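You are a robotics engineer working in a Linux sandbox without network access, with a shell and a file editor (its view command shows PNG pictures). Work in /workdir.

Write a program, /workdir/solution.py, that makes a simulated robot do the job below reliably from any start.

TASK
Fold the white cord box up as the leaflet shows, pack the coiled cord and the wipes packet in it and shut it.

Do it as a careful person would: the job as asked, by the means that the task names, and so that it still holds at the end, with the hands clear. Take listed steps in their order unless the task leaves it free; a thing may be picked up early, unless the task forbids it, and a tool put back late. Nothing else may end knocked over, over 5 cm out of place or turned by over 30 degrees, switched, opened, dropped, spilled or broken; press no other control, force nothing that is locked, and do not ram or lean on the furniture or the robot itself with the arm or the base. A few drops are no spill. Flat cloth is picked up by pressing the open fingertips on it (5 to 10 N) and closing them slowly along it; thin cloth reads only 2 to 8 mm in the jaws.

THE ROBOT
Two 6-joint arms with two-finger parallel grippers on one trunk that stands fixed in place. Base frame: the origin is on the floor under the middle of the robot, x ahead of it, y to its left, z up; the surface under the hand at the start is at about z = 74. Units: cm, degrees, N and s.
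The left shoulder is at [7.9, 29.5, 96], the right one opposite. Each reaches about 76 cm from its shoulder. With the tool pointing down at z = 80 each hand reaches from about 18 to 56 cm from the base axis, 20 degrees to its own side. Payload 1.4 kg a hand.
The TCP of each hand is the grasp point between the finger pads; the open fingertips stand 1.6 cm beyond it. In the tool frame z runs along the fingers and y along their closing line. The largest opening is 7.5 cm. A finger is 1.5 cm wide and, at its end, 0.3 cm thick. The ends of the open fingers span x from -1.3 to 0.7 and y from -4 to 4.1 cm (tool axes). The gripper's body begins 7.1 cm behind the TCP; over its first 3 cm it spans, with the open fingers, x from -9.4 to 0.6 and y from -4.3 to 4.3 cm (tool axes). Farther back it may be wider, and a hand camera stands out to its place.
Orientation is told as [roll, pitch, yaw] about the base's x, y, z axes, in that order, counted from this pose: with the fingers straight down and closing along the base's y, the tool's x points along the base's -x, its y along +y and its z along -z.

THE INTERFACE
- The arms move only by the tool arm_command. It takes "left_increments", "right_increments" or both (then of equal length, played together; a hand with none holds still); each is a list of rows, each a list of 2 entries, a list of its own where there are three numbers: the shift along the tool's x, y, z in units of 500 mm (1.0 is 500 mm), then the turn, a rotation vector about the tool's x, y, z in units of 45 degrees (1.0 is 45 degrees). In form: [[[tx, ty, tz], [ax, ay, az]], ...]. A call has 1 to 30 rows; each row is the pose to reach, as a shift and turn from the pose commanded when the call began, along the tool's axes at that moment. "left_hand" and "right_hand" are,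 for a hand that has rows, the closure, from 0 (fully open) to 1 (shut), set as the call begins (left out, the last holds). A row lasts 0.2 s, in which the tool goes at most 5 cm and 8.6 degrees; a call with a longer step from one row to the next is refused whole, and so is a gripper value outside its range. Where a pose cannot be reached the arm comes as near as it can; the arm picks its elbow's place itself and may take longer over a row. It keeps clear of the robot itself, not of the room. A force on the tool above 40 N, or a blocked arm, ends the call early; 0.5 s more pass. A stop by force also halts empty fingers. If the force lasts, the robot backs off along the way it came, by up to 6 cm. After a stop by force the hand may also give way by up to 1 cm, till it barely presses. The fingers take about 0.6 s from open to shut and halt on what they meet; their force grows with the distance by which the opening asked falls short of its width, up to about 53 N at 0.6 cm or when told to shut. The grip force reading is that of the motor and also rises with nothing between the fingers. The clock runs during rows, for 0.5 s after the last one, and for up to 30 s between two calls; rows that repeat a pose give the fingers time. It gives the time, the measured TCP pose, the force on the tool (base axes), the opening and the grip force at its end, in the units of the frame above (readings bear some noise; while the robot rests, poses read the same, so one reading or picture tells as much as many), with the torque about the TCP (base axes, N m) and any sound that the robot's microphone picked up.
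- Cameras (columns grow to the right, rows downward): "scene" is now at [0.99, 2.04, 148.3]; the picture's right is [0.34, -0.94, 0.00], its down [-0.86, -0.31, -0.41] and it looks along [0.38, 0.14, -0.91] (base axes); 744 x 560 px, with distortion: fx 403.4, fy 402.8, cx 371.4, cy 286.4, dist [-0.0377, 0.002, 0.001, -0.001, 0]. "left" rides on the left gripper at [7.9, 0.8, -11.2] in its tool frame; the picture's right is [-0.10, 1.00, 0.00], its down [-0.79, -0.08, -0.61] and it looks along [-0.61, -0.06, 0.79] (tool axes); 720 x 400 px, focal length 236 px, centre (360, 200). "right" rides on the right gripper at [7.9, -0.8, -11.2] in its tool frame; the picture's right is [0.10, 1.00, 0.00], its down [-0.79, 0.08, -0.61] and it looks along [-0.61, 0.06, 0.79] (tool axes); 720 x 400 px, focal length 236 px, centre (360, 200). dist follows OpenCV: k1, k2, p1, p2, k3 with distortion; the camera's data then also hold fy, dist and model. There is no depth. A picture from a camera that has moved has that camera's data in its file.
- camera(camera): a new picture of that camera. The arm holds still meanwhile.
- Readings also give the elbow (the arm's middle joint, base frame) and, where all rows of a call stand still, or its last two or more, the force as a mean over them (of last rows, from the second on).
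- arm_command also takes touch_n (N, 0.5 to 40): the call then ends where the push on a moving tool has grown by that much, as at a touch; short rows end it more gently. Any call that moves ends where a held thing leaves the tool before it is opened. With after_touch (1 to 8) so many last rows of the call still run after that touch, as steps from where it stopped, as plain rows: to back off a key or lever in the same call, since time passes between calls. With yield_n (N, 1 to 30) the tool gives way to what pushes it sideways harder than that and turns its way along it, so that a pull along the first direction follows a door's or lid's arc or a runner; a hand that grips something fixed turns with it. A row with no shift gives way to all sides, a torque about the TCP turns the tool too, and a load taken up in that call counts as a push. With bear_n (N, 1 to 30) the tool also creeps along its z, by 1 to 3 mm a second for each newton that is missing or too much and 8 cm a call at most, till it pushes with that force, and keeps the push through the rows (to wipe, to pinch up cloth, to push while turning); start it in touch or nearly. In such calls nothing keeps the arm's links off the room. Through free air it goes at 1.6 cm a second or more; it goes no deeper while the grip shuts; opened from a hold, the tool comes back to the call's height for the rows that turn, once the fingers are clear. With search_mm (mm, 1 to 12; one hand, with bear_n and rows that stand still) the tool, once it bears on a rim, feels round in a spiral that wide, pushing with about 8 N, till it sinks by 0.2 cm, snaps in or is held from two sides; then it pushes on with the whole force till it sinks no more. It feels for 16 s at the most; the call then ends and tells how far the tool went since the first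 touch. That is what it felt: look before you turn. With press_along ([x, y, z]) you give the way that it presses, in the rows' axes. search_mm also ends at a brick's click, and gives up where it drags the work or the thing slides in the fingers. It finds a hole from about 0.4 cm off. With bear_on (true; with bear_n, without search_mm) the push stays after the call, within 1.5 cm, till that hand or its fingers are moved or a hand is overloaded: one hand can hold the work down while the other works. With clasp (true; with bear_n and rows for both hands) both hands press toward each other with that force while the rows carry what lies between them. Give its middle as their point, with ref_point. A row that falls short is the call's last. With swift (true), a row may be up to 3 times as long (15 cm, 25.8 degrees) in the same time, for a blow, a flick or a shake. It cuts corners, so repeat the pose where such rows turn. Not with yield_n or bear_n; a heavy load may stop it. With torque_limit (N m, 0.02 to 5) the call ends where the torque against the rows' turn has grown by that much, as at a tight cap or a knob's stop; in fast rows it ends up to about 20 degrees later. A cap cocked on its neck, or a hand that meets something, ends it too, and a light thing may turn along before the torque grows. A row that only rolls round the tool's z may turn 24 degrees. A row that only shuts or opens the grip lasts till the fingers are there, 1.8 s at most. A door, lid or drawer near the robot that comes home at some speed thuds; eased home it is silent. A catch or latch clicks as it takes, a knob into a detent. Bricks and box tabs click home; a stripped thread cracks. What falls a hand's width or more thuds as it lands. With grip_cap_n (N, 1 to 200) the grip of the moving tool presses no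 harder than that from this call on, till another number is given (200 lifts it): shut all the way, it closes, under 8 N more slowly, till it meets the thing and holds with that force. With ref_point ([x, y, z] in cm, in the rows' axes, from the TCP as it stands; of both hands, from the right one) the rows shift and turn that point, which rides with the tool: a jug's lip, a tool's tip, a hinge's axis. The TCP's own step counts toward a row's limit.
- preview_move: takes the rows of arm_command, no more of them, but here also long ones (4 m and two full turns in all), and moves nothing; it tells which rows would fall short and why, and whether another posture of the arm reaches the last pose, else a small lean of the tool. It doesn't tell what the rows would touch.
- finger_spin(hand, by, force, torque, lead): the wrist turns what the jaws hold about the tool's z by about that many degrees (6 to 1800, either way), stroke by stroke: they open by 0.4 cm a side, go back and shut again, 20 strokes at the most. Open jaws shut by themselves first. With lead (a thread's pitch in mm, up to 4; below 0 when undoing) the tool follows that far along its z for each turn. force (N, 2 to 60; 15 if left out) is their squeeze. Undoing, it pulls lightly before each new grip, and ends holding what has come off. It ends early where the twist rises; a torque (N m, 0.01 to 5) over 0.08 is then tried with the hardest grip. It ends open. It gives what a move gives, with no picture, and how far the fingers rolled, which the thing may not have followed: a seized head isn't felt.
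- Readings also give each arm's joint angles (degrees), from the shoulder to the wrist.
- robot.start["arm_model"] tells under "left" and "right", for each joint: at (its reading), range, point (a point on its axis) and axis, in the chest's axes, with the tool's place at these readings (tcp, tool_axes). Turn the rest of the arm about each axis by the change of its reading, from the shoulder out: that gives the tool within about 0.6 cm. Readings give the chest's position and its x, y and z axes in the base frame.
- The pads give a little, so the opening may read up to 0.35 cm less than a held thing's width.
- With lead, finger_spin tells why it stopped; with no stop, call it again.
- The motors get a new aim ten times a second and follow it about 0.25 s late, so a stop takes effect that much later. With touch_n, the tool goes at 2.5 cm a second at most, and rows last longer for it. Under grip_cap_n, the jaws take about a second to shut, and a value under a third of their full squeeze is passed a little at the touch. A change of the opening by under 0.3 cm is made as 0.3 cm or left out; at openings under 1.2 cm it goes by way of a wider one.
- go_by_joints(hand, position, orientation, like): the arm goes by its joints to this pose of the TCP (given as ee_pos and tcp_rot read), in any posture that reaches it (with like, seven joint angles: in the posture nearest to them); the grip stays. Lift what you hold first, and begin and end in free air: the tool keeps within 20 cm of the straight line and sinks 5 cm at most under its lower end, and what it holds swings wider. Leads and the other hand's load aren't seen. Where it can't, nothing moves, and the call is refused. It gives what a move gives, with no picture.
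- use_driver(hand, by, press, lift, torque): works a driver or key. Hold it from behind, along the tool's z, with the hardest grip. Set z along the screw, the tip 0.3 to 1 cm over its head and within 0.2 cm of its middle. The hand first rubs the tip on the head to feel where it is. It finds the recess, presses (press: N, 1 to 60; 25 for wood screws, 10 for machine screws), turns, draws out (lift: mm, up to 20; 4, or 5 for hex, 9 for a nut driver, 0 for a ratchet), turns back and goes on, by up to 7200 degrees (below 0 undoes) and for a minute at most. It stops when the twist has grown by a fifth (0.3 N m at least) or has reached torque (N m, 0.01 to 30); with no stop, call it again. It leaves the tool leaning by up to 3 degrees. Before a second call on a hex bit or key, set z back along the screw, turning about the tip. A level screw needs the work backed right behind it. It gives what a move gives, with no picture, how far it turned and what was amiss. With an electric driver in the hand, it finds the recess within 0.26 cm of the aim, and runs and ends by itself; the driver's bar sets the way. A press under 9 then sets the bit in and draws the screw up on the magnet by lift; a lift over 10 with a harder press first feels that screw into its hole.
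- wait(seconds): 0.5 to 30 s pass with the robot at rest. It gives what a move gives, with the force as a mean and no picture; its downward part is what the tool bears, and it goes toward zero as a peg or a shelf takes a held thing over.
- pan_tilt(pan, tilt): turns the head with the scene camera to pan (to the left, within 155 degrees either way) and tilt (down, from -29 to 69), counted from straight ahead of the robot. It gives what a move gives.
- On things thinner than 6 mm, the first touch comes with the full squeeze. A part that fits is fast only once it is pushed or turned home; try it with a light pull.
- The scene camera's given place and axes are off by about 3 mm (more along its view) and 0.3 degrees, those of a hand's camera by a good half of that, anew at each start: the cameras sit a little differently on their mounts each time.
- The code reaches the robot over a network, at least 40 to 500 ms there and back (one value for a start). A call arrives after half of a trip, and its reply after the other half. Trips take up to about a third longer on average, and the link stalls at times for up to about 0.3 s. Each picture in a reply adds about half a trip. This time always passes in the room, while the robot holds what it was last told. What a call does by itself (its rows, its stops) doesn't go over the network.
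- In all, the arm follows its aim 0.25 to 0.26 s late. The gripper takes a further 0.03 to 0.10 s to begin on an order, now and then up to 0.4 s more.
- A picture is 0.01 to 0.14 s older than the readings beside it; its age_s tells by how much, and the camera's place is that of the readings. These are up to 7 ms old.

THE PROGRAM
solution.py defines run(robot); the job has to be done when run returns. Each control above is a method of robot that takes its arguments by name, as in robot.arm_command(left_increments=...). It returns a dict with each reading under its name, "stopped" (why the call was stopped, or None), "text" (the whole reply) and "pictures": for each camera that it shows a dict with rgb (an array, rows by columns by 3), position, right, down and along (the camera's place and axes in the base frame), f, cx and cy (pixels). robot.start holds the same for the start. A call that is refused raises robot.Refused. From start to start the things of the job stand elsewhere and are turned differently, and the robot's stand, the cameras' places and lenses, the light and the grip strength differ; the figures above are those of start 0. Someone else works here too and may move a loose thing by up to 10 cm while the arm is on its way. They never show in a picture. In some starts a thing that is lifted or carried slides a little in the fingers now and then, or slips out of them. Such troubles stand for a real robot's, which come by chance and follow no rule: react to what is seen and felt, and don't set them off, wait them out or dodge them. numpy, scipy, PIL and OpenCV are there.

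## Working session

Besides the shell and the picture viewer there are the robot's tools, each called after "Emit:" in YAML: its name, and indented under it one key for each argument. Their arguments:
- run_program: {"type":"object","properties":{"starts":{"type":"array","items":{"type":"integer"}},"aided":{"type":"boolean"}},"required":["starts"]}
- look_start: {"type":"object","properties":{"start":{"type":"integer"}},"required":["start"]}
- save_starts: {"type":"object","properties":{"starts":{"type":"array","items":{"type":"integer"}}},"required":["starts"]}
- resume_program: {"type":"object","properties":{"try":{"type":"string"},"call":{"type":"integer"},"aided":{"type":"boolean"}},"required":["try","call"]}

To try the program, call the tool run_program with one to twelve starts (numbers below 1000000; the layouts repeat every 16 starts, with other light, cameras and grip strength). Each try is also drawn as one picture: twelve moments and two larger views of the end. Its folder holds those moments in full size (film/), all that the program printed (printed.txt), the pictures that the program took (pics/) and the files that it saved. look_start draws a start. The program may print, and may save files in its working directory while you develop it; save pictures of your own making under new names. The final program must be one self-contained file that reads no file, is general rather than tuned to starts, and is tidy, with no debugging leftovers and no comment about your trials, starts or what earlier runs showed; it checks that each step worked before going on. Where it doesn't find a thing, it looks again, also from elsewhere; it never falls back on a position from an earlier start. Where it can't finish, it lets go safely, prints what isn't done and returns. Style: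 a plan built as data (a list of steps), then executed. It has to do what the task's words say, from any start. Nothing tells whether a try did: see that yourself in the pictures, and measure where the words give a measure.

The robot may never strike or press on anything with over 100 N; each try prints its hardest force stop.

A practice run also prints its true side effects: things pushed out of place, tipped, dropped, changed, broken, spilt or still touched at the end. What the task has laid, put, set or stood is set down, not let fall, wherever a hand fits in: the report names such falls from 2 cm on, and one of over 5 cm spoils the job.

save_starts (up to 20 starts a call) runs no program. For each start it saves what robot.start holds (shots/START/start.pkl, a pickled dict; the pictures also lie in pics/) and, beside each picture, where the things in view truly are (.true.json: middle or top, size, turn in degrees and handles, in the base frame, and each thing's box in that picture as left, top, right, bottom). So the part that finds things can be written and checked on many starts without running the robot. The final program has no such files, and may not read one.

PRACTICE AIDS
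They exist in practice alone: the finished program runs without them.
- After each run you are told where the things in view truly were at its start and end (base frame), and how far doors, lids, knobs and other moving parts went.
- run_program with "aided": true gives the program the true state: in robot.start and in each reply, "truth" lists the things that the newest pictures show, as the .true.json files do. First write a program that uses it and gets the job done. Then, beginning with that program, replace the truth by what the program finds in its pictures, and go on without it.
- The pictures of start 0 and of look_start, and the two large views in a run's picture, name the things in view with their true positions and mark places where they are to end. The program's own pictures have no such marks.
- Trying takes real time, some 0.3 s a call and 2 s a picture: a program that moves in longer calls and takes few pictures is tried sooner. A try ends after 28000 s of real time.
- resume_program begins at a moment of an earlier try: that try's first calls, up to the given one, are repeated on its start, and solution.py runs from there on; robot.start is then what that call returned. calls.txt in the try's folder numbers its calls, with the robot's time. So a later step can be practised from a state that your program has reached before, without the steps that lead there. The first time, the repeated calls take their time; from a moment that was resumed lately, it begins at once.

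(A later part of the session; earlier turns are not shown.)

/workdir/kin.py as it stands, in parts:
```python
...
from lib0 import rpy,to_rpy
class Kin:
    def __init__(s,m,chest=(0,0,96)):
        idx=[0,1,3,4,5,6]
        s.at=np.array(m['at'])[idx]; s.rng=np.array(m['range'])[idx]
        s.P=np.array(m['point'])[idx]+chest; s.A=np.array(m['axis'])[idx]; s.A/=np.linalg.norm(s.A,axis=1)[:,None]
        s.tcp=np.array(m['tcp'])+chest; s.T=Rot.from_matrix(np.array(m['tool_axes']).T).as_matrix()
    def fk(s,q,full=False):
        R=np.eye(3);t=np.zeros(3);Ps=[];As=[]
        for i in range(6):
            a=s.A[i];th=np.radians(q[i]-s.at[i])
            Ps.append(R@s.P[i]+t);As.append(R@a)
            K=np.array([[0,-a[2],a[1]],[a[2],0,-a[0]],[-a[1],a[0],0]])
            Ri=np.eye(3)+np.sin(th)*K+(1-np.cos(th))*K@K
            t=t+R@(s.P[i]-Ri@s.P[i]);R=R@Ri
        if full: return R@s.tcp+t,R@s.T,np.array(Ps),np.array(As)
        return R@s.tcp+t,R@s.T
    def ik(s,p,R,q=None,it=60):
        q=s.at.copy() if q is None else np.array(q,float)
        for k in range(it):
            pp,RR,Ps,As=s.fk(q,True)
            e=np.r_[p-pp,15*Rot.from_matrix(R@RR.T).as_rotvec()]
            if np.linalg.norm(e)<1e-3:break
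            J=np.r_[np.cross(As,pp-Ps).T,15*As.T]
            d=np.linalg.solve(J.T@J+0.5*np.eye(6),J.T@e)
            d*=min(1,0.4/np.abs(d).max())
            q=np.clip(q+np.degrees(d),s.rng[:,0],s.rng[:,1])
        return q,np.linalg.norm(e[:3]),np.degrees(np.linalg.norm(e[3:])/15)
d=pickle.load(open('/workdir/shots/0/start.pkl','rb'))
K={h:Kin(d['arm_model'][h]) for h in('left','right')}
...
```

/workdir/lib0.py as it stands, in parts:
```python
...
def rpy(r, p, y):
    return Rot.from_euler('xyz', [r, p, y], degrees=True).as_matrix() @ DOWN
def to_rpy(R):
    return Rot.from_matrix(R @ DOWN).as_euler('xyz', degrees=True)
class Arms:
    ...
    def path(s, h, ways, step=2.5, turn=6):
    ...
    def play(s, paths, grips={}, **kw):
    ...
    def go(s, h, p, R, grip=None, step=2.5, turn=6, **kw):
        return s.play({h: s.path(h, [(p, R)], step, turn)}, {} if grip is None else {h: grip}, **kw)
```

Emit:
run_program:
  starts: [4]

```text
start 4: the program ran to its end; ended at 19 s after 16 calls; force stops 0; side effects: none; picture: runs/005_start4/film.png
truly, at the start (base frame, cm): white cord box middle [37.6, 4.7, 74.1], turned -91.0 degrees; coiled cord middle [48.0, 26.0, 74.8], turned 103.0 degrees; white cord box inside top [37.8, 4.7, 74.3], turned -91.0 degrees; wipes packet middle [33.4, -21.0, 74.8], turned 142.0 degrees; white cord box right front ear middle [28.6, -6.0, 74.1], turned to -0.0 degrees (shut 90.0, open 0.0); white cord box right side middle [37.5, -6.1, 74.1], turned to -0.0 degrees (shut 90.0, open 0.0); white cord box right back ear middle [46.0, -6.1, 74.1], turned to 0.0 degrees (shut 90.0, open 0.0); white cord box front wall middle [29.0, 4.8, 74.1], turned to -0.0 degrees (shut 90.0, open 0.0); white cord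 box left front ear middle [28.9, 15.5, 74.1], turned to -0.0 degrees (shut 90.0, open 0.0); white cord box wall top middle [26.3, 4.8, 74.1], turned to -0.0 degrees (shut 90.0, open 0.0); white cord box inner wall middle [23.6, 4.8, 74.1], turned to 0.0 degrees (shut 90.0, open 0.0); white cord box left side middle [37.7, 15.5, 74.1], turned to -0.0 degrees (shut 90.0, open 0.0); white cord box back wall middle [46.2, 4.6, 74.1], turned to -0.0 degrees (shut 90.0, open 0.0); white cord box right lid wing middle [54.5, -5.2, 74.1], turned to 0.0 degrees (shut 90.0, open 0.0); white cord box left back ear middle [46.3, 15.3, 74.1], turned to 0.0 degrees (shut 90.0, open 0.0); white cord box lid middle [54.3, 4.5, 74.1], turned to -0.0 degrees (shut 90.0, open 0.0)
truly, at the end (base frame, cm): white cord box middle [37.6, 4.7, 74.1], turned -91.0 degrees; coiled cord middle [48.0, 26.0, 74.8], turned 103.0 degrees; white cord box inside top [37.8, 4.7, 74.3], turned -91.0 degrees; wipes packet middle [33.4, -21.0, 74.8], turned 142.0 degrees; white cord box front wall middle [29.0, 4.8, 74.1], turned to -0.0 degrees (shut 90.0, open 0.0); white cord box wall top middle [26.3, 4.8, 74.1], turned to -0.0 degrees (shut 90.0, open 0.0); white cord box inner wall middle [23.6, 4.8, 74.1], turned to 0.0 degrees (shut 90.0, open 0.0); white cord box right front ear middle [28.6, -6.0, 74.1], turned to -0.0 degrees (shut 90.0, open 0.0); white cord box left front ear middle [28.9, 15.5, 74.1], turned to -0.0 degrees (shut 90.0, open 0.0); white cord box right side middle [37.5, -6.1, 74.1], turned to -0.0 degrees (shut 90.0, open 0.0); white cord box left side middle [37.7, 15.5, 74.1], turned to -0.0 degrees (shut 90.0, open 0.0); white cord box back wall middle [46.2, 4.6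, 74.1], turned to -0.0 degrees (shut 90.0, open 0.0); white cord box right back ear middle [46.0, -6.1, 74.1], turned to 0.0 degrees (shut 90.0, open 0.0); white cord box left back ear middle [46.3, 15.3, 74.1], turned to 0.0 degrees (shut 90.0, open 0.0); white cord box lid middle [54.3, 4.5, 74.1], turned to -0.0 degrees (shut 90.0, open 0.0); white cord box right lid wing middle [54.5, -5.2, 74.1], turned to 0.0 degrees (shut 90.0, open 0.0)
truly, parts that move: white cord box right front ear turns from 90 (shut) to 0 (open) degrees: -0 at the start, -0 to -0 on the way, -0 at the end; white cord box right side turns from 90 (shut) to 0 (open) degrees: -0 at the start, -0 to -0 on the way, -0 at the end; white cord box right back ear turns from 90 (shut) to 0 (open) degrees: 0 at the start, 0 to 0 on the way, 0 at the end; white cord box front wall turns from 90 (shut) to 0 (open) degrees: -0 at the start, -0 to -0 on the way, -0 at the end; white cord box left front ear turns from 90 (shut) to 0 (open) degrees: -0 at the start, -0 to -0 on the way, -0 at the end; white cord box wall top turns from 90 (shut) to 0 (open) degrees: -0 at the start, -0 to -0 on the way, -0 at the end; white cord box inner wall turns from 90 (shut) to 0 (open) degrees: 0 at the start, 0 to 0 on the way, 0 at the end; white cord box left side turns from 90 (shut) to 0 (open) degrees: -0 at the start, -0 to -0 on the way, -0 at the end
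[29.57, 15.86, 88.37] [1.0, 15.2, -1.2]
[40.0, 13.51, 84.48] [-1.0, 8.9, 0.2]
[53.58, 12.89, 82.61] [-2.5, -4.9, 0.3]
[30.1, 5.72, 83.38] [1.6, 15.8, -0.8]
time: 18.6
left_ee_pos: [28.14, 6.47, 92.39]
left_tcp_rot: [-0.3, -49.0, -87.8]
left_ft_force: [-0.5, 1.3, 3.2]
left_ft_torque: [0.13, 0.08, 0.12]
left_gripper_width: 0.0
left_grasp_force: 42.9
left_joint angles: [32.4, -7.8, 0.0, 133.3, 21.6, 51.4, -43.7]
left_elbow: [4.71, 30.81, 122.19]
right_ee_pos: [29.34, -12.51, 92.05]
right_tcp_rot: [0.0, 1.0, 0.5]
right_ft_force: [-5.9, -4.1, -1.6]
right_ft_torque: [0.02, 0.09, 0.03]
right_gripper_width: 7.5
right_grasp_force: 0.0
right_joint angles: [32.0, 14.4, 0.0, 102.1, 64.3, 89.5, 31.5]
right_elbow: [13.32, -25.49, 121.6]
left joints allow a turn about the tool's z of: [70.0, -170.0]
right joints allow a turn about the tool's z of: [80.0, -160.0]
chest position: [-0.02, -0.02, 95.99]
chest axes: [[1.0, 0.0, 0.0], [0.0, 1.0, 0.0], [0.0, 0.0, 1.0]]
head pan, tilt: [5.0, 59.9]
```

```bash
cd /workdir; cat > mos.py <<'E'
import sys,glob
from PIL import Image,ImageDraw
# usage: mos.py cols scale files...
cols=int(sys.argv[1]);sc=float(sys.argv[2]);F=sys.argv[3:]
ims=[]
for f in F:
    im=Image.open(f).convert('RGB')
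    if im.size==(720,400): im=im.rotate(180)
    im=im.resize((int(im.width*sc),int(im.height*sc)),Image.LANCZOS); ImageDraw.Draw(im).text((3,3),f.split('/')[-1],fill=(255,255,0)); ims.append(im)
w=max(i.width for i in ims);rows=[ims[k:k+cols] for k in range(0,len(ims),cols)]
H=sum(max(i.height for i in r) for r in rows)
out=Image.new('RGB',(w*cols,H));y=0
for r in rows:
    for k,i in enumerate(r): out.paste(i,(k*w,y))
    y+=max(i.height for i in r)
out.save('/workdir/v/a.png')
E
ls runs/005_start4/pics/*.png; python3 mos.py 2 1 $(ls runs/005_start4/pics/*.png | tail -n 7)
```

```text
runs/005_start4/pics/000_left.png
runs/005_start4/pics/000_right.png
runs/005_start4/pics/000_scene.png
runs/005_start4/pics/003_scene.png
runs/005_start4/pics/005_left.png
runs/005_start4/pics/007_left.png
runs/005_start4/pics/010_left.png
runs/005_start4/pics/012_left.png
runs/005_start4/pics/016_left.png
runs/005_start4/pics/017_right.png
runs/005_start4/pics/018_scene.png
```

View /workdir/v/a.png

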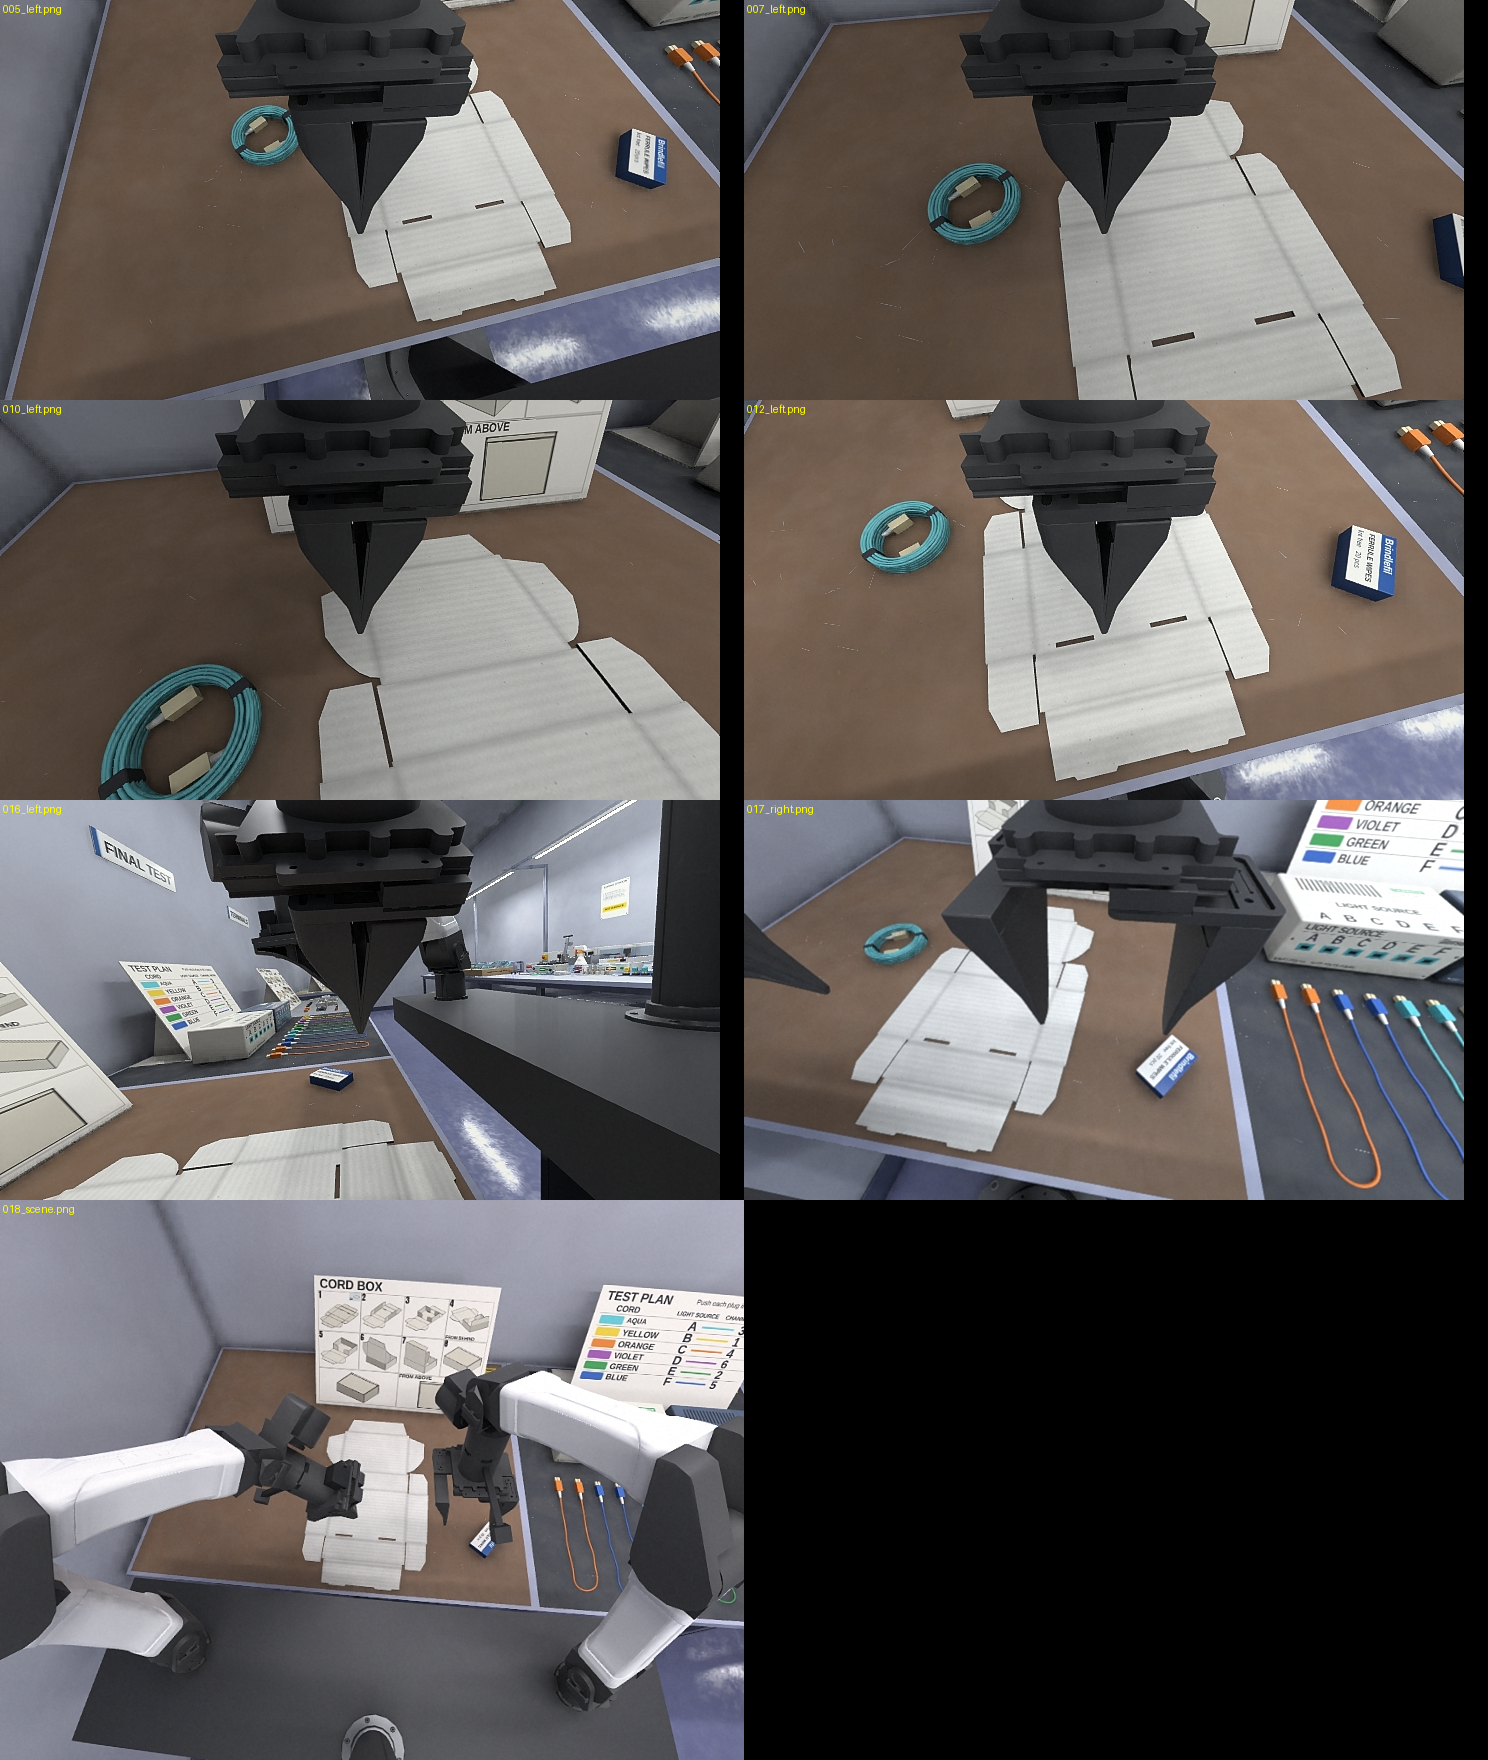

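```bash
cd /workdir; cat > vis.py <<'E'
import numpy as np,cv2,json
from PIL import Image
def load(f):
    c=json.load(open(f.replace('.png','.json'))); c={k:(np.array(v,float) if isinstance(v,list) else v) for k,v in c.items()}
    c['rgb']=np.array(Image.open(f).convert('RGB')); return c
def project(c,P):
    d=np.asarray(P,float)-c['position']; x=d@c['right'];y=d@c['down'];z=d@c['along']
    x=x/z;y=y/z
    if 'dist' in c:
        k1,k2,p1,p2,k3=c['dist'];r=x*x+y*y;g=1+k1*r+k2*r*r+k3*r**3
        x,y=x*g+2*p1*x*y+p2*(r+2*x*x),y*g+p1*(r+2*y*y)+2*p2*x*y
    return np.stack([c['cx']+c['f']*x,c['cy']+c.get('fy',c['f'])*y],-1)
def ray(c,uv):
    uv=np.asarray(uv,float); x=(uv[...,0]-c['cx'])/c['f'];y=(uv[...,1]-c['cy'])/c.get('fy',c['f'])
    if 'dist' in c:
        k1,k2,p1,p2,k3=c['dist'];x0,y0=x,y
        for _ in range(8):
            r=x*x+y*y;g=1+k1*r+k2*r*r+k3*r**3
            x,y=(x0-2*p1*x*y-p2*(r+2*x*x))/g,(y0-p1*(r+2*y*y)-2*p2*x*y)/g
    return x[...,None]*c['right']+y[...,None]*c['down']+c['along']
def onplane(c,uv,z):
    d=ray(c,uv); return c['position']+d*((z-c['position'][2])/d[...,2])[...,None]
def rect(c,ctr,yaw,ur,vr,s,z=74.15):
    u=np.arange(ur[0],ur[1],1/s);v=np.arange(vr[1],vr[0],-1/s);U,V=np.meshgrid(u,v)
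    a=np.radians(yaw);P=np.stack([ctr[0]+U*np.cos(a)-V*np.sin(a),ctr[1]+U*np.sin(a)+V*np.cos(a),0*U+z],-1)
    uv=project(c,P).astype(np.float32)
    return cv2.remap(c['rgb'],uv[...,0],uv[...,1],cv2.INTER_CUBIC)
E
python3 - <<'E'
from vis import *
out=[]
for f in ['003_scene']:
    c=load(f'runs/005_start4/pics/{f}.png')
    im=rect(c,(37.62,4.7),-0.7,(-19,29),(-15,15),30).copy()
    for u in range(-18,29,2):
        cv2.line(im,((u+19)*30,0),((u+19)*30,12),(255,255,0),1);cv2.putText(im,str(u),((u+19)*30-8,26),0,0.4,(255,255,0))
    for v in range(-14,15,2):
        cv2.line(im,(0,(15-v)*30),(12,(15-v)*30),(255,255,0),1);cv2.putText(im,str(v),(14,(15-v)*30+4),0,0.4,(255,255,0))
    out.append(im)
Image.fromarray(np.vstack(out)).save('v/a.png')
E
```

```text
(no output)
```

View /workdir/v/a.png

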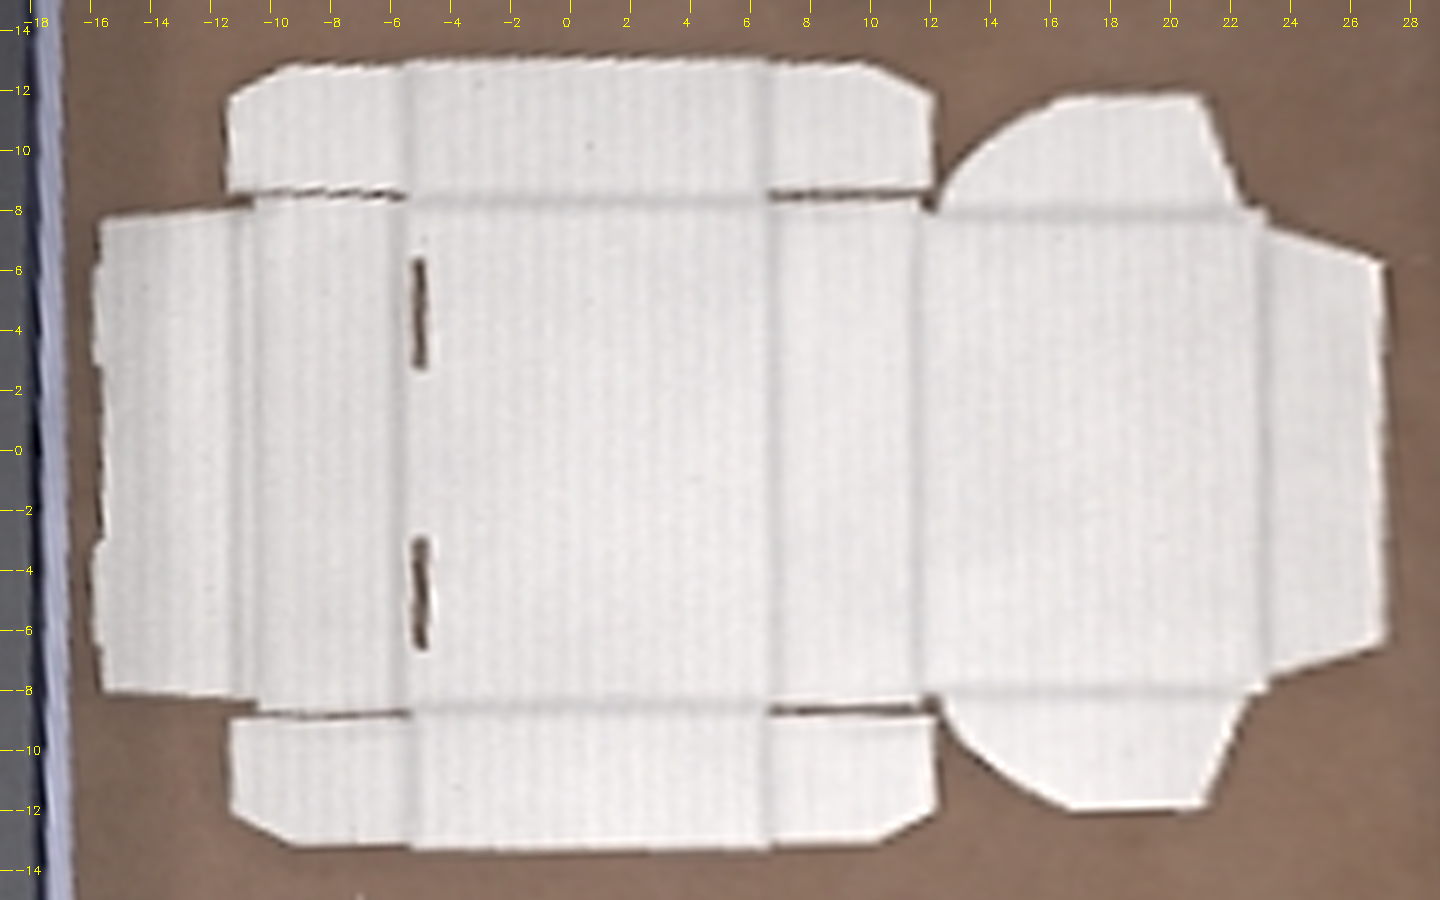

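```bash
cd /workdir; cat > body.py <<'E'
def look_at(cam, target, up=(0,0,1), hand='left'):
    # tool pose such that camera at cam looks at target with the picture's down = up (fingers above)
    s=1 if hand=='left' else -1
    a=np.array([-0.61,-0.06*s,0.79]);a/=np.linalg.norm(a); d=np.array([-0.79,-0.08*s,-0.61]);d-=a*(a@d);d/=np.linalg.norm(d)
    Ct=np.c_[np.cross(d,a),d,a]
    A=np.array(target,float)-cam;A/=np.linalg.norm(A);D=np.array(up,float);D-=A*(A@D);D/=np.linalg.norm(D)
    R=np.c_[np.cross(D,A),D,A]@Ct.T
    return np.array(cam)-R@np.array([7.9,0.8*s,-11.2]),R
def run(robot):
    A = Arms(robot); log=[]
    r=A.play({'left': A.path('left', [([32, 22, 100], rpy(0, 0, 0))]), 'right': A.path('right', [([33, -8, 90], rpy(0, 0, 0))])},{'left':0,'right':1})
    # left looks along -y at the right hand's fingers
    p,R=look_at(np.array([33,15,92.]),[33,-8,98]); print(p,to_rpy(R))
    r=A.go('left',p,R); robot.camera(camera='left')
    p,R=look_at(np.array([33,10,90.]),[33,-8,97]); print(p,to_rpy(R))
    r=A.go('left',p,R); robot.camera(camera='left')
    r=A.go('right',[33,-8,90],rpy(0,0,90),grip=0.5); robot.camera(camera='left')
    r=A.go('right',[33,-8,90],rpy(0,0,45),grip=0.5); robot.camera(camera='left')
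    r=A.play({'left': A.path('left', [([32, 22, 90], rpy(0, 0, 0))]), 'right': A.path('right', [([33, -18, 90], rpy(0, 0, 0))])},{'left':1,'right':1})
    rng=np.random.default_rng(0)
    for k in range(70):
        T={}
        for h,s in (('left',1),('right',-1)):
            if k%7==0: T[h]=(np.array([35,17*s,86])+rng.uniform(-1,1,3)*[7,4,4],rpy(-s*rng.uniform(0,30),rng.uniform(-25,0),rng.uniform(-20,20)))
            else:
                sc=[0.2,0.5,1,2][k%4]
                T[h]=(A.cmd[h][0]+rng.normal(size=3)*sc*0.6,A.cmd[h][1])
        r=A.play({h:A.path(h,[T[h]]) for h in T}); r1={k:v for k,v in r.items() if k!='pictures'}
        r=robot.wait(seconds=0.7)
        log.append((T,r1,{k:v for k,v in r.items() if k!='pictures'}))
    pickle.dump(log,open('log.pkl','wb'))
E
cat lib0.py body.py > solution.py
```

```text
(no output)
```

Emit:
run_program:
  starts: [4]

```text
start 4: the program ran to its end; ended at 165 s after 150 calls; force stops 0; side effects: none; picture: runs/006_start4/film.png
truly, at the start (base frame, cm): white cord box middle [37.6, 4.7, 74.1], turned -91.0 degrees; coiled cord middle [48.0, 26.0, 74.8], turned 103.0 degrees; white cord box inside top [37.8, 4.7, 74.3], turned -91.0 degrees; wipes packet middle [33.4, -21.0, 74.8], turned 142.0 degrees; white cord box right front ear middle [28.6, -6.0, 74.1], turned to -0.0 degrees (shut 90.0, open 0.0); white cord box right side middle [37.5, -6.1, 74.1], turned to -0.0 degrees (shut 90.0, open 0.0); white cord box right back ear middle [46.0, -6.1, 74.1], turned to 0.0 degrees (shut 90.0, open 0.0); white cord box front wall middle [29.0, 4.8, 74.1], turned to -0.0 degrees (shut 90.0, open 0.0); white cord box left front ear middle [28.9, 15.5, 74.1], turned to -0.0 degrees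 (shut 90.0, open 0.0); white cord box wall top middle [26.3, 4.8, 74.1], turned to -0.0 degrees (shut 90.0, open 0.0); white cord box inner wall middle [23.6, 4.8, 74.1], turned to 0.0 degrees (shut 90.0, open 0.0); white cord box left side middle [37.7, 15.5, 74.1], turned to -0.0 degrees (shut 90.0, open 0.0); white cord box back wall middle [46.2, 4.6, 74.1], turned to -0.0 degrees (shut 90.0, open 0.0); white cord box right lid wing middle [54.5, -5.2, 74.1], turned to 0.0 degrees (shut 90.0, open 0.0); white cord box left back ear middle [46.3, 15.3, 74.1], turned to 0.0 degrees (shut 90.0, open 0.0); white cord box lid middle [54.3, 4.5, 74.1], turned to -0.0 degrees (shut 90.0, open 0.0)
truly, at the end (base frame, cm): white cord box middle [37.6, 4.7, 74.1], turned -91.0 degrees; coiled cord middle [48.0, 26.0, 74.8], turned 103.0 degrees; white cord box inside top [37.8, 4.7, 74.3], turned -91.0 degrees; wipes packet middle [33.4, -21.0, 74.8], turned 142.0 degrees; white cord box left side middle [37.7, 15.5, 74.1], turned to -0.0 degrees (shut 90.0, open 0.0); white cord box left front ear middle [28.9, 15.5, 74.1], turned to -0.0 degrees (shut 90.0, open 0.0); white cord box right front ear middle [28.6, -6.0, 74.1], turned to -0.0 degrees (shut 90.0, open 0.0); white cord box right side middle [37.5, -6.1, 74.1], turned to -0.0 degrees (shut 90.0, open 0.0); white cord box left back ear middle [46.3, 15.3, 74.1], turned to 0.0 degrees (shut 90.0, open 0.0); white cord box front wall middle [29.0, 4.8, 74.1], turned to -0.0 degrees (shut 90.0, open 0.0); white cord box wall top middle [26.3, 4.8, 74.1], turned to -0.0 degrees (shut 90.0, open 0.0); white cord box inner wall middle [23.6, 4.8, 74.1], turned to 0.0 degrees (shut 90.0, open 0.0); white cord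 box back wall middle [46.2, 4.6, 74.1], turned to -0.0 degrees (shut 90.0, open 0.0); white cord box right back ear middle [46.0, -6.1, 74.1], turned to 0.0 degrees (shut 90.0, open 0.0); white cord box left lid wing middle [54.7, 14.2, 74.1], turned to 0.0 degrees (shut 90.0, open 0.0); orange patch cord middle [34.3, -41.0, 74.2]
truly, parts that move: white cord box right front ear turns from 90 (shut) to 0 (open) degrees: -0 at the start, -0 to -0 on the way, -0 at the end; white cord box right side turns from 90 (shut) to 0 (open) degrees: -0 at the start, -0 to -0 on the way, -0 at the end; white cord box right back ear turns from 90 (shut) to 0 (open) degrees: 0 at the start, 0 to 0 on the way, 0 at the end; white cord box front wall turns from 90 (shut) to 0 (open) degrees: -0 at the start, -0 to -0 on the way, -0 at the end; white cord box left front ear turns from 90 (shut) to 0 (open) degrees: -0 at the start, -0 to -0 on the way, -0 at the end; white cord box wall top turns from 90 (shut) to 0 (open) degrees: -0 at the start, -0 to -0 on the way, -0 at the end; white cord box inner wall turns from 90 (shut) to 0 (open) degrees: 0 at the start, 0 to 0 on the way, 0 at the end; white cord box left side turns from 90 (shut) to 0 (open) degrees: -0 at the start, -0 to -0 on the way, -0 at the end
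[32.97580873  1.57834717 94.88940305] [-13.17685569 -66.14859737 -75.72871246]
[32.97580873 -2.99832069 94.41962373] [-18.60819672 -72.50157593 -70.63887275]
```

```bash
cd /workdir; ls runs/006_start4/ ; python3 mos.py 2 1 $(ls runs/006_start4/pics/*.png | tail -n 4)
```

```text
calls.txt
film
film.png
log.pkl
pics
printed.txt
solution.py
```

View /workdir/v/a.png

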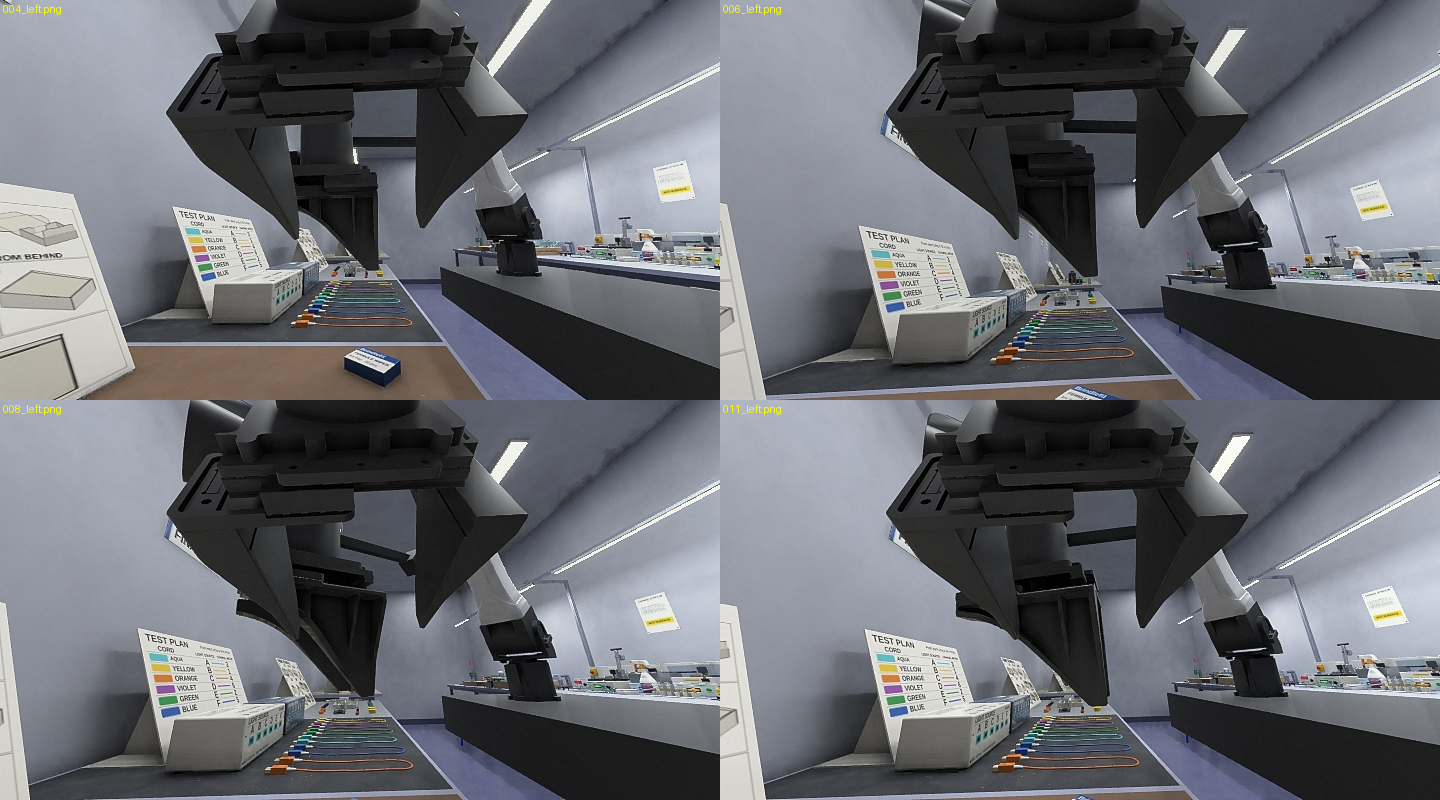

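```bash
cd /workdir; python3 - <<'E'
from vis import *
import pickle
from kin import *
# rectify right hand's finger onto plane y=-8 (approx)
out=[]
for f in ('004','006'):
    c=load(f'runs/006_start4/pics/{f}_left.png')
    s=40;X,Z=np.meshgrid(np.arange(46,29,-1/s),np.arange(104,86,-1/s))
    uv=project(c,np.stack([X,0*X-7.7,Z],-1)).astype(np.float32)
    im=cv2.remap(c['rgb'],uv[...,0],uv[...,1],cv2.INTER_CUBIC); im=(255*(im/255.)**0.55).astype(np.uint8)
    for x in range(30,46): cv2.line(im,((46-x)*s,0),((46-x)*s,18*s),(255,255,0) if x%5==0 else (0,120,255),1) if x%5==0 else cv2.line(im,((46-x)*s,18*s-15),((46-x)*s,18*s),(0,120,255),1)
    for z in range(87,104): cv2.line(im,(0,(104-z)*s),(17*s if z%5==0 else 15,(104-z)*s),(255,255,0),1)
    out.append(im)
Image.fromarray(np.hstack(out)).save('v/a.png')
log=pickle.load(open('runs/006_start4/log.pkl','rb'))
np.set_printoptions(precision=2,suppress=True,linewidth=200)
for h in ('left','right'):
    pq=None
    E=[]
    for k,(T,r1,r) in enumerate(log):
        q=np.array(r[h+'_joint angles'])[[0,1,3,4,5,6]]
        qm,_,_=K[h].ik(np.array(r[h+'_ee_pos']),rpy(*r[h+'_tcp_rot']),q)
        qc,e,_=K[h].ik(*T[h],q)
        if pq is not None:
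            E.append(qc-qm)
            if h=='left' and k<22: print(k,'dcmd',qc-pq,'err',qc-qm,'dp',T[h][0]-r[h+'_ee_pos'],'settle',np.subtract(r[h+'_ee_pos'],r1[h+'_ee_pos']),'F',r[h+'_ft_force'])
        pq=qc
    E=np.array(E);print(h,E.min(0),E.max(0))
E
```

```text
1 dcmd [ 0.52 -0.73  2.13 -1.38  0.04  0.52] err [ 0.4   0.54  0.57 -0.6   0.42  0.43] dp [-0.27 -0.04 -0.53] settle [ 0.02 -0.04 -0.05] F [2.5, -0.1, 1.7]
2 dcmd [-1.07  0.06  0.11 -0.22 -0.07 -1.07] err [-0.27  0.59  0.39 -0.46  0.44 -0.43] dp [-0.08  0.37 -0.49] settle [ 0.02  0.   -0.02] F [0.8, -0.8, 2.0]
3 dcmd [-0.79  2.81 -2.07 -0.78 -0.05 -0.79] err [-0.47  1.04 -0.95 -0.57  0.31 -0.68] dp [ 0.69  0.17 -0.3 ] settle [ 0.2  -0.02  0.02] F [-6.3, 0.9, 0.9]
4 dcmd [ 0.1  -0.17  0.32 -0.15  0.01  0.1 ] err [-0.4   0.84 -0.57 -0.52  0.27 -0.6 ] dp [ 0.47  0.2  -0.3 ] settle [ 0.07 -0.03 -0.01] F [-3.2, 1.9, 0.6]
5 dcmd [ 0.17 -0.58  0.3   0.29  0.01  0.17] err [-0.3   0.28 -0.23 -0.3   0.28 -0.5 ] dp [ 0.28  0.2  -0.1 ] settle [ 0.   -0.01  0.  ] F [-1.2, -1.2, 0.9]
6 dcmd [-1.12  0.89 -1.86  0.92 -0.08 -1.12] err [-0.47  1.15 -1.01  0.59  0.24 -0.82] dp [ 0.23  0.35 -0.3 ] settle [0.11 0.05 0.04] F [-5.7, 0.3, 0.5]
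7 dcmd [ -0.95 -23.2   14.53   9.45  -9.48 -35.01] err [ -0.87 -16.08   8.43   9.07  -6.98 -23.64] dp [-6.18  2.37  5.06] settle [-0.12  0.01 -0.02] F [4.8, -3.5, -1.2]
8 dcmd [ 0.3  -0.2  -0.29  0.45  0.02  0.3 ] err [ -0.54 -16.32   8.21   8.87  -6.89 -23.33] dp [-6.01  2.15  5.24] settle [-0.03  0.01  0.01] F [1.5, -1.4, -1.8]
9 dcmd [-1.05  0.54 -1.08  0.67 -0.06 -1.06] err [ -0.74 -15.7    7.08   8.97  -6.88 -23.76] dp [-5.46  2.01  5.38] settle [-0.03  0.05  0.01] F [0.4, -1.2, -3.1]
10 dcmd [ 0.31  0.57 -3.31  2.69  0.02  0.31] err [ -0.45 -15.12   6.72   8.7   -6.86 -23.36] dp [-5.45  1.85  5.33] settle [-0.25  0.11  0.06] F [-2.8, -0.7, -1.7]
11 dcmd [-4.52 -1.32  0.94  0.95 -0.23 -4.55] err [ -1.79 -13.67   5.55   9.53  -6.9  -24.93] dp [-5.18  2.18  4.86] settle [-0.09  0.11  0.04] F [5.0, -2.5, -0.1]
12 dcmd [-0.07 -0.4   0.28  0.13 -0.   -0.07] err [ -1.87 -13.91   5.47   9.67  -6.83 -24.92] dp [-5.14  2.22  4.97] settle [-0.01 -0.01  0.03] F [6.0, -3.1, -1.0]
13 dcmd [-0.87 -0.29  0.63 -0.23 -0.04 -0.88] err [ -2.37 -13.54   5.05   9.48  -6.91 -25.32] dp [-4.8   2.32  4.88] settle [0.   0.02 0.01] F [6.6, -2.1, -0.9]
14 dcmd [ -1.49  19.69 -15.66  -9.19   3.65  33.09] err [  2.94  -9.16   5.29   4.07  -6.54 -18.42] dp [-4.48 -1.96  3.84] settle [0.22 0.04 0.04] F [-6.2, 0.5, 0.6]
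15 dcmd [ 0.16 -4.75  8.64 -3.9   0.02  0.16] err [  2.4  -12.26   6.58   4.52  -6.78 -19.77] dp [-4.74 -1.41  4.9 ] settle [ 0.52 -0.19  0.33] F [6.8, -0.9, -2.3]
16 dcmd [ 0.12  0.03 -0.47  0.44  0.02  0.12] err [  2.5  -12.23   6.12   4.94  -6.76 -19.67] dp [-4.66 -1.49  5.06] settle [ 0.01 -0.01  0.01] F [3.6, 0.6, -2.4]
17 dcmd [-0.49  0.34 -0.53  0.23 -0.06 -0.48] err [  2.18 -11.93   5.68   5.12  -6.82 -20.09] dp [-4.47 -1.34  5.08] settle [0.01 0.01 0.01] F [2.3, -0.2, -2.4]
18 dcmd [ 0.03 -1.35  2.77 -1.42  0.    0.03] err [  2.04 -12.52   6.57   4.66  -6.82 -20.14] dp [-4.69 -1.17  4.95] settle [ 0.06 -0.01 -0.05] F [6.5, -0.2, -2.1]
19 dcmd [-2.74  0.34 -0.44  0.29 -0.36 -2.72] err [  0.79 -11.07   4.87   5.38  -7.11 -21.55] dp [-4.04 -0.63  4.73] settle [-0.01  0.03  0.  ] F [7.1, -2.4, -1.4]
20 dcmd [-0.17 -0.63  0.77 -0.13 -0.02 -0.17] err [  0.59 -11.12   4.95   5.28  -7.22 -21.85] dp [-4.05 -0.53  4.68] settle [0.   0.01 0.02] F [6.4, -1.7, -2.3]
21 dcmd [ 13.46  -1.62  -7.15   0.41   5.29 -20.51] err [  4.26 -14.37  11.11   2.06  -8.71 -18.01] dp [-6.35 -2.05  4.12] settle [-0.03  0.18  0.01] F [-7.2, 2.8, -1.9]
left [ -3.53 -16.64  -1.01  -0.6  -16.57 -25.78] [ 4.44  1.15 11.97 14.75  0.44  0.43]
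right [-37.41   9.27 -37.1  -19.8  -40.87 -92.1 ] [ 11.36  41.61  -1.7   26.85   2.35 -48.6 ]
```

View /workdir/v/a.png

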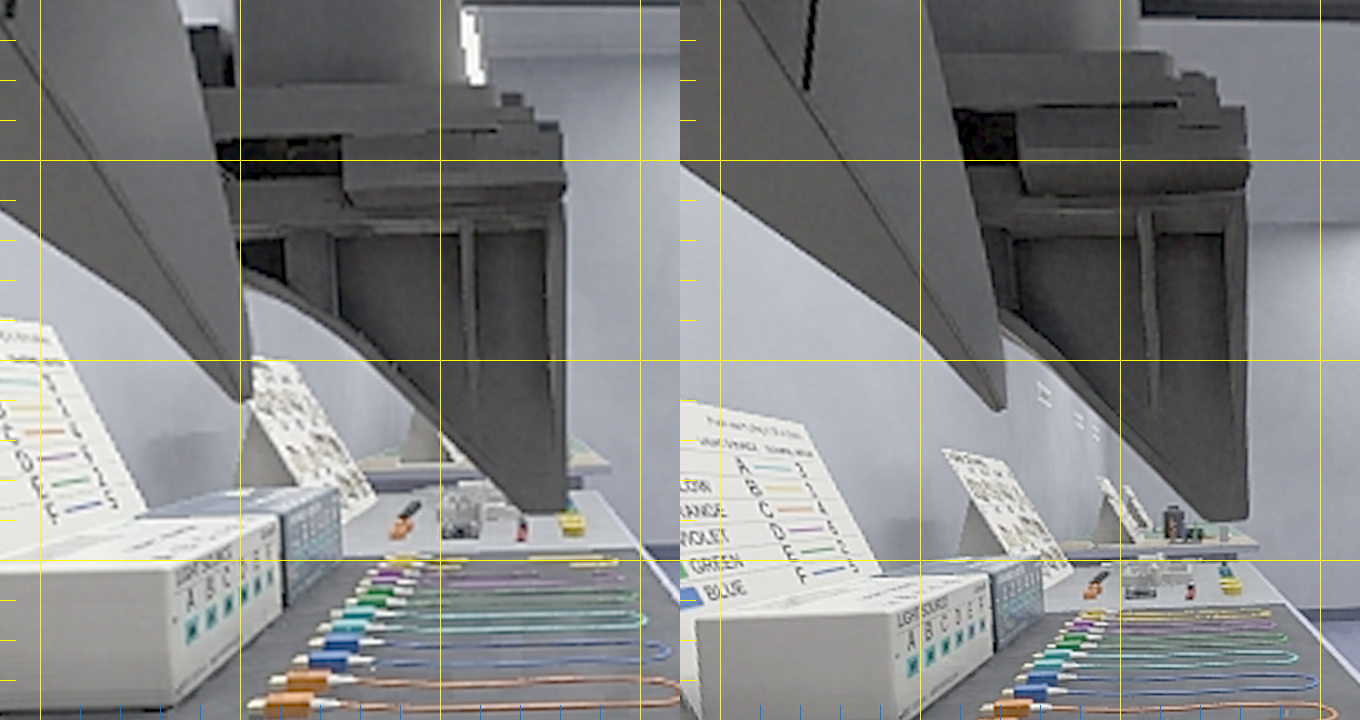

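```bash
cd /workdir; python3 - <<'E'
import pickle
from kin import *
log=pickle.load(open('runs/006_start4/log.pkl','rb'))
np.set_printoptions(precision=2,suppress=True,linewidth=200)
for k,(T,r1,r) in enumerate(log):
    for l in r1['text'].split('\n'):
        if 'reach' in l or 'clear' in l: print(k,l, r1['left_ee_pos'],r1['left_tcp_rot'],r1['right_ee_pos'],r1['right_tcp_rot'])
h='left'
for k,(T,r1,r) in enumerate(log[:7]):
    q=np.array(r[h+'_joint angles'])[[0,1,3,4,5,6]]
    qm,_,_=K[h].ik(np.array(r[h+'_ee_pos']),rpy(*r[h+'_tcp_rot']),q)
    qc,e,_=K[h].ik(*T[h],q)
    pp,RR,Ps,As=K[h].fk(qm,True)
    J=np.r_[np.cross(As,pp-Ps).T/100,As.T]
    tau=J.T@np.r_[r[h+'_ft_force'],r[h+'_ft_torque']]
    print(qc-qm,tau,tau/np.radians(qc-qm))
print(log[0][2]['right_ee_pos'],log[0][2]['right_tcp_rot'],log[0][0]['right'][0])
E
```

```text
7 right hand out of reach, approached as far as the arm can: row 2 (row 2: joint 6 at its end (1 is at the shoulder); short by 1.2 cm and 3.0 degrees) [35.48, 17.28, 83.26] [-2.0, -4.4, 5.9] [25.21, -14.47, 86.7] [25.6, -11.3, -77.6]
9 right hand out of reach, approached as far as the arm can: row 1 (row 1: joint 6 at its end (1 is at the shoulder); short by 0.6 cm and 0.0 degrees) [35.09, 17.86, 83.31] [-1.8, -3.2, 5.5] [25.22, -14.48, 86.7] [25.6, -11.4, -77.8]
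10 right hand out of reach, approached as far as the arm can: row 1 (row 1: joint 6 at its end (1 is at the shoulder); short by 0.9 cm and 0.0 degrees) [35.9, 17.59, 84.4] [-2.0, -3.7, 5.4] [25.15, -14.45, 86.76] [25.4, -11.5, -77.7]
11 right hand out of reach, approached as far as the arm can: row 1 (row 1: joint 6 at its end (1 is at the shoulder); short by 1.3 cm and 0.0 degrees) [35.53, 19.66, 85.11] [-2.0, -3.6, 6.0] [25.15, -14.42, 86.79] [25.5, -11.5, -77.7]
[ 0.33  1.25 -1.05 -0.71  0.45  0.41] [-0.09  0.41  1.96  1.52  0.02 -0.27] [ -15.7    18.78 -107.04 -123.23    2.69  -37.22]
[ 0.4   0.54  0.57 -0.6   0.42  0.43] [-0.29 -0.79 -1.15 -0.48  0.06 -0.01] [ -41.94  -84.59 -116.53   45.52    8.1    -1.57]
[-0.27  0.59  0.39 -0.46  0.44 -0.43] [ 0.13 -0.66 -0.67 -0.1  -0.19  0.05] [-27.25 -63.55 -97.2   12.4  -24.37  -6.19]
[-0.47  1.04 -0.95 -0.57  0.31 -0.68] [ 0.57  0.74  2.29  1.64 -0.33 -0.06] [ -69.64   40.62 -138.13 -165.49  -62.09    4.86]
[-0.4   0.84 -0.57 -0.52  0.27 -0.6 ] [-0.16  0.41  1.34  0.97  0.01 -0.09] [  22.69   28.31 -134.14 -107.43    1.15    8.35]
[-0.3   0.28 -0.23 -0.3   0.28 -0.5 ] [ 0.54 -0.14  0.13  0.23 -0.36  0.04] [-105.59  -28.09  -33.74  -44.9   -75.83   -4.53]
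[-0.47  1.15 -1.01  0.59  0.24 -0.82] [ 0.67  0.55  1.87  1.26 -0.34 -0.04] [ -81.64   27.33 -106.23  121.89  -82.45    2.73]
[28.54, -14.66, 86.32] [27.2, -4.3, -79.0] [ 36.49 -15.16  86.35]
```

```bash
cd /workdir; python3 - <<'E'
s=open('kin.py').read()
cls=s[s.index('class Kin'):s.index('d=pickle')]
open('lib1.py','w').write(open('lib0.py').read()+cls)
E
cat > body.py <<'E'
def run(robot):
    A = Arms(robot); log=[]
    K={h:Kin(robot.start['arm_model'][h]) for h in('left','right')}
    box=[t for t in robot.start['truth'] if t['name']=='white cord box'][0]; c=np.array(box['centre'])
    def do(h,p,R,pic):
        r=A.go(h,p,R,step=3)
        bad='reach' in r['text']
        r=robot.wait(seconds=0.5)
        e=dict(h=h,cmd=A.cmd[h],r={k:v for k,v in r.items() if k not in('pictures','truth')},bad=bad)
        if pic: e['pic']=robot.camera(camera=h)['pictures'][h]
        log.append(e)
        if bad: print('bad',len(log)); robot.go_by_joints(hand=h,position=list(p),orientation=list(to_rpy(R)))
    park={'left':[30,35,100],'right':[30,-35,100]}
    r=A.play({h:A.path(h,[(park[h],rpy(0,0,0))]) for h in park},{'left':0.0,'right':0.0})
    robot.pan_tilt(pan=5,tilt=60); sc=robot.camera(camera='scene')['pictures']['scene']
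    rng=np.random.default_rng(1)
    for h,s in (('left',1),('right',-1)):
        n=0
        while n<14:
            p=c+[rng.uniform(-3,8),s*rng.uniform(-2,12),rng.uniform(5,11)]
            R=rpy(-s*rng.uniform(0,40),rng.uniform(-20,10),rng.uniform(-50,50))
            q,e,er=K[h].ik(p,R)
            if e>0.01 or (np.minimum(q-K[h].rng[:,0],K[h].rng[:,1]-q)<8).any() or q[2]<25: continue
            n+=1
            do(h,p,R,True)
            if n%2==0:
                for j in range(4):
                    p=p+rng.normal(size=3)*[0.2,0.5,1,0.3][j]*0.7; R=R@Rot.from_rotvec(rng.normal(size=3)*0.015).as_matrix()
                    do(h,p,R,j==2)
        A.go(h,park[h],rpy(0,0,0),step=3)
    pickle.dump(dict(log=log,scene=sc,model=robot.start['arm_model'],truth=robot.start['truth']),open('log.pkl','wb'))
E
cat lib1.py body.py > solution.py
```

```text
(no output)
```

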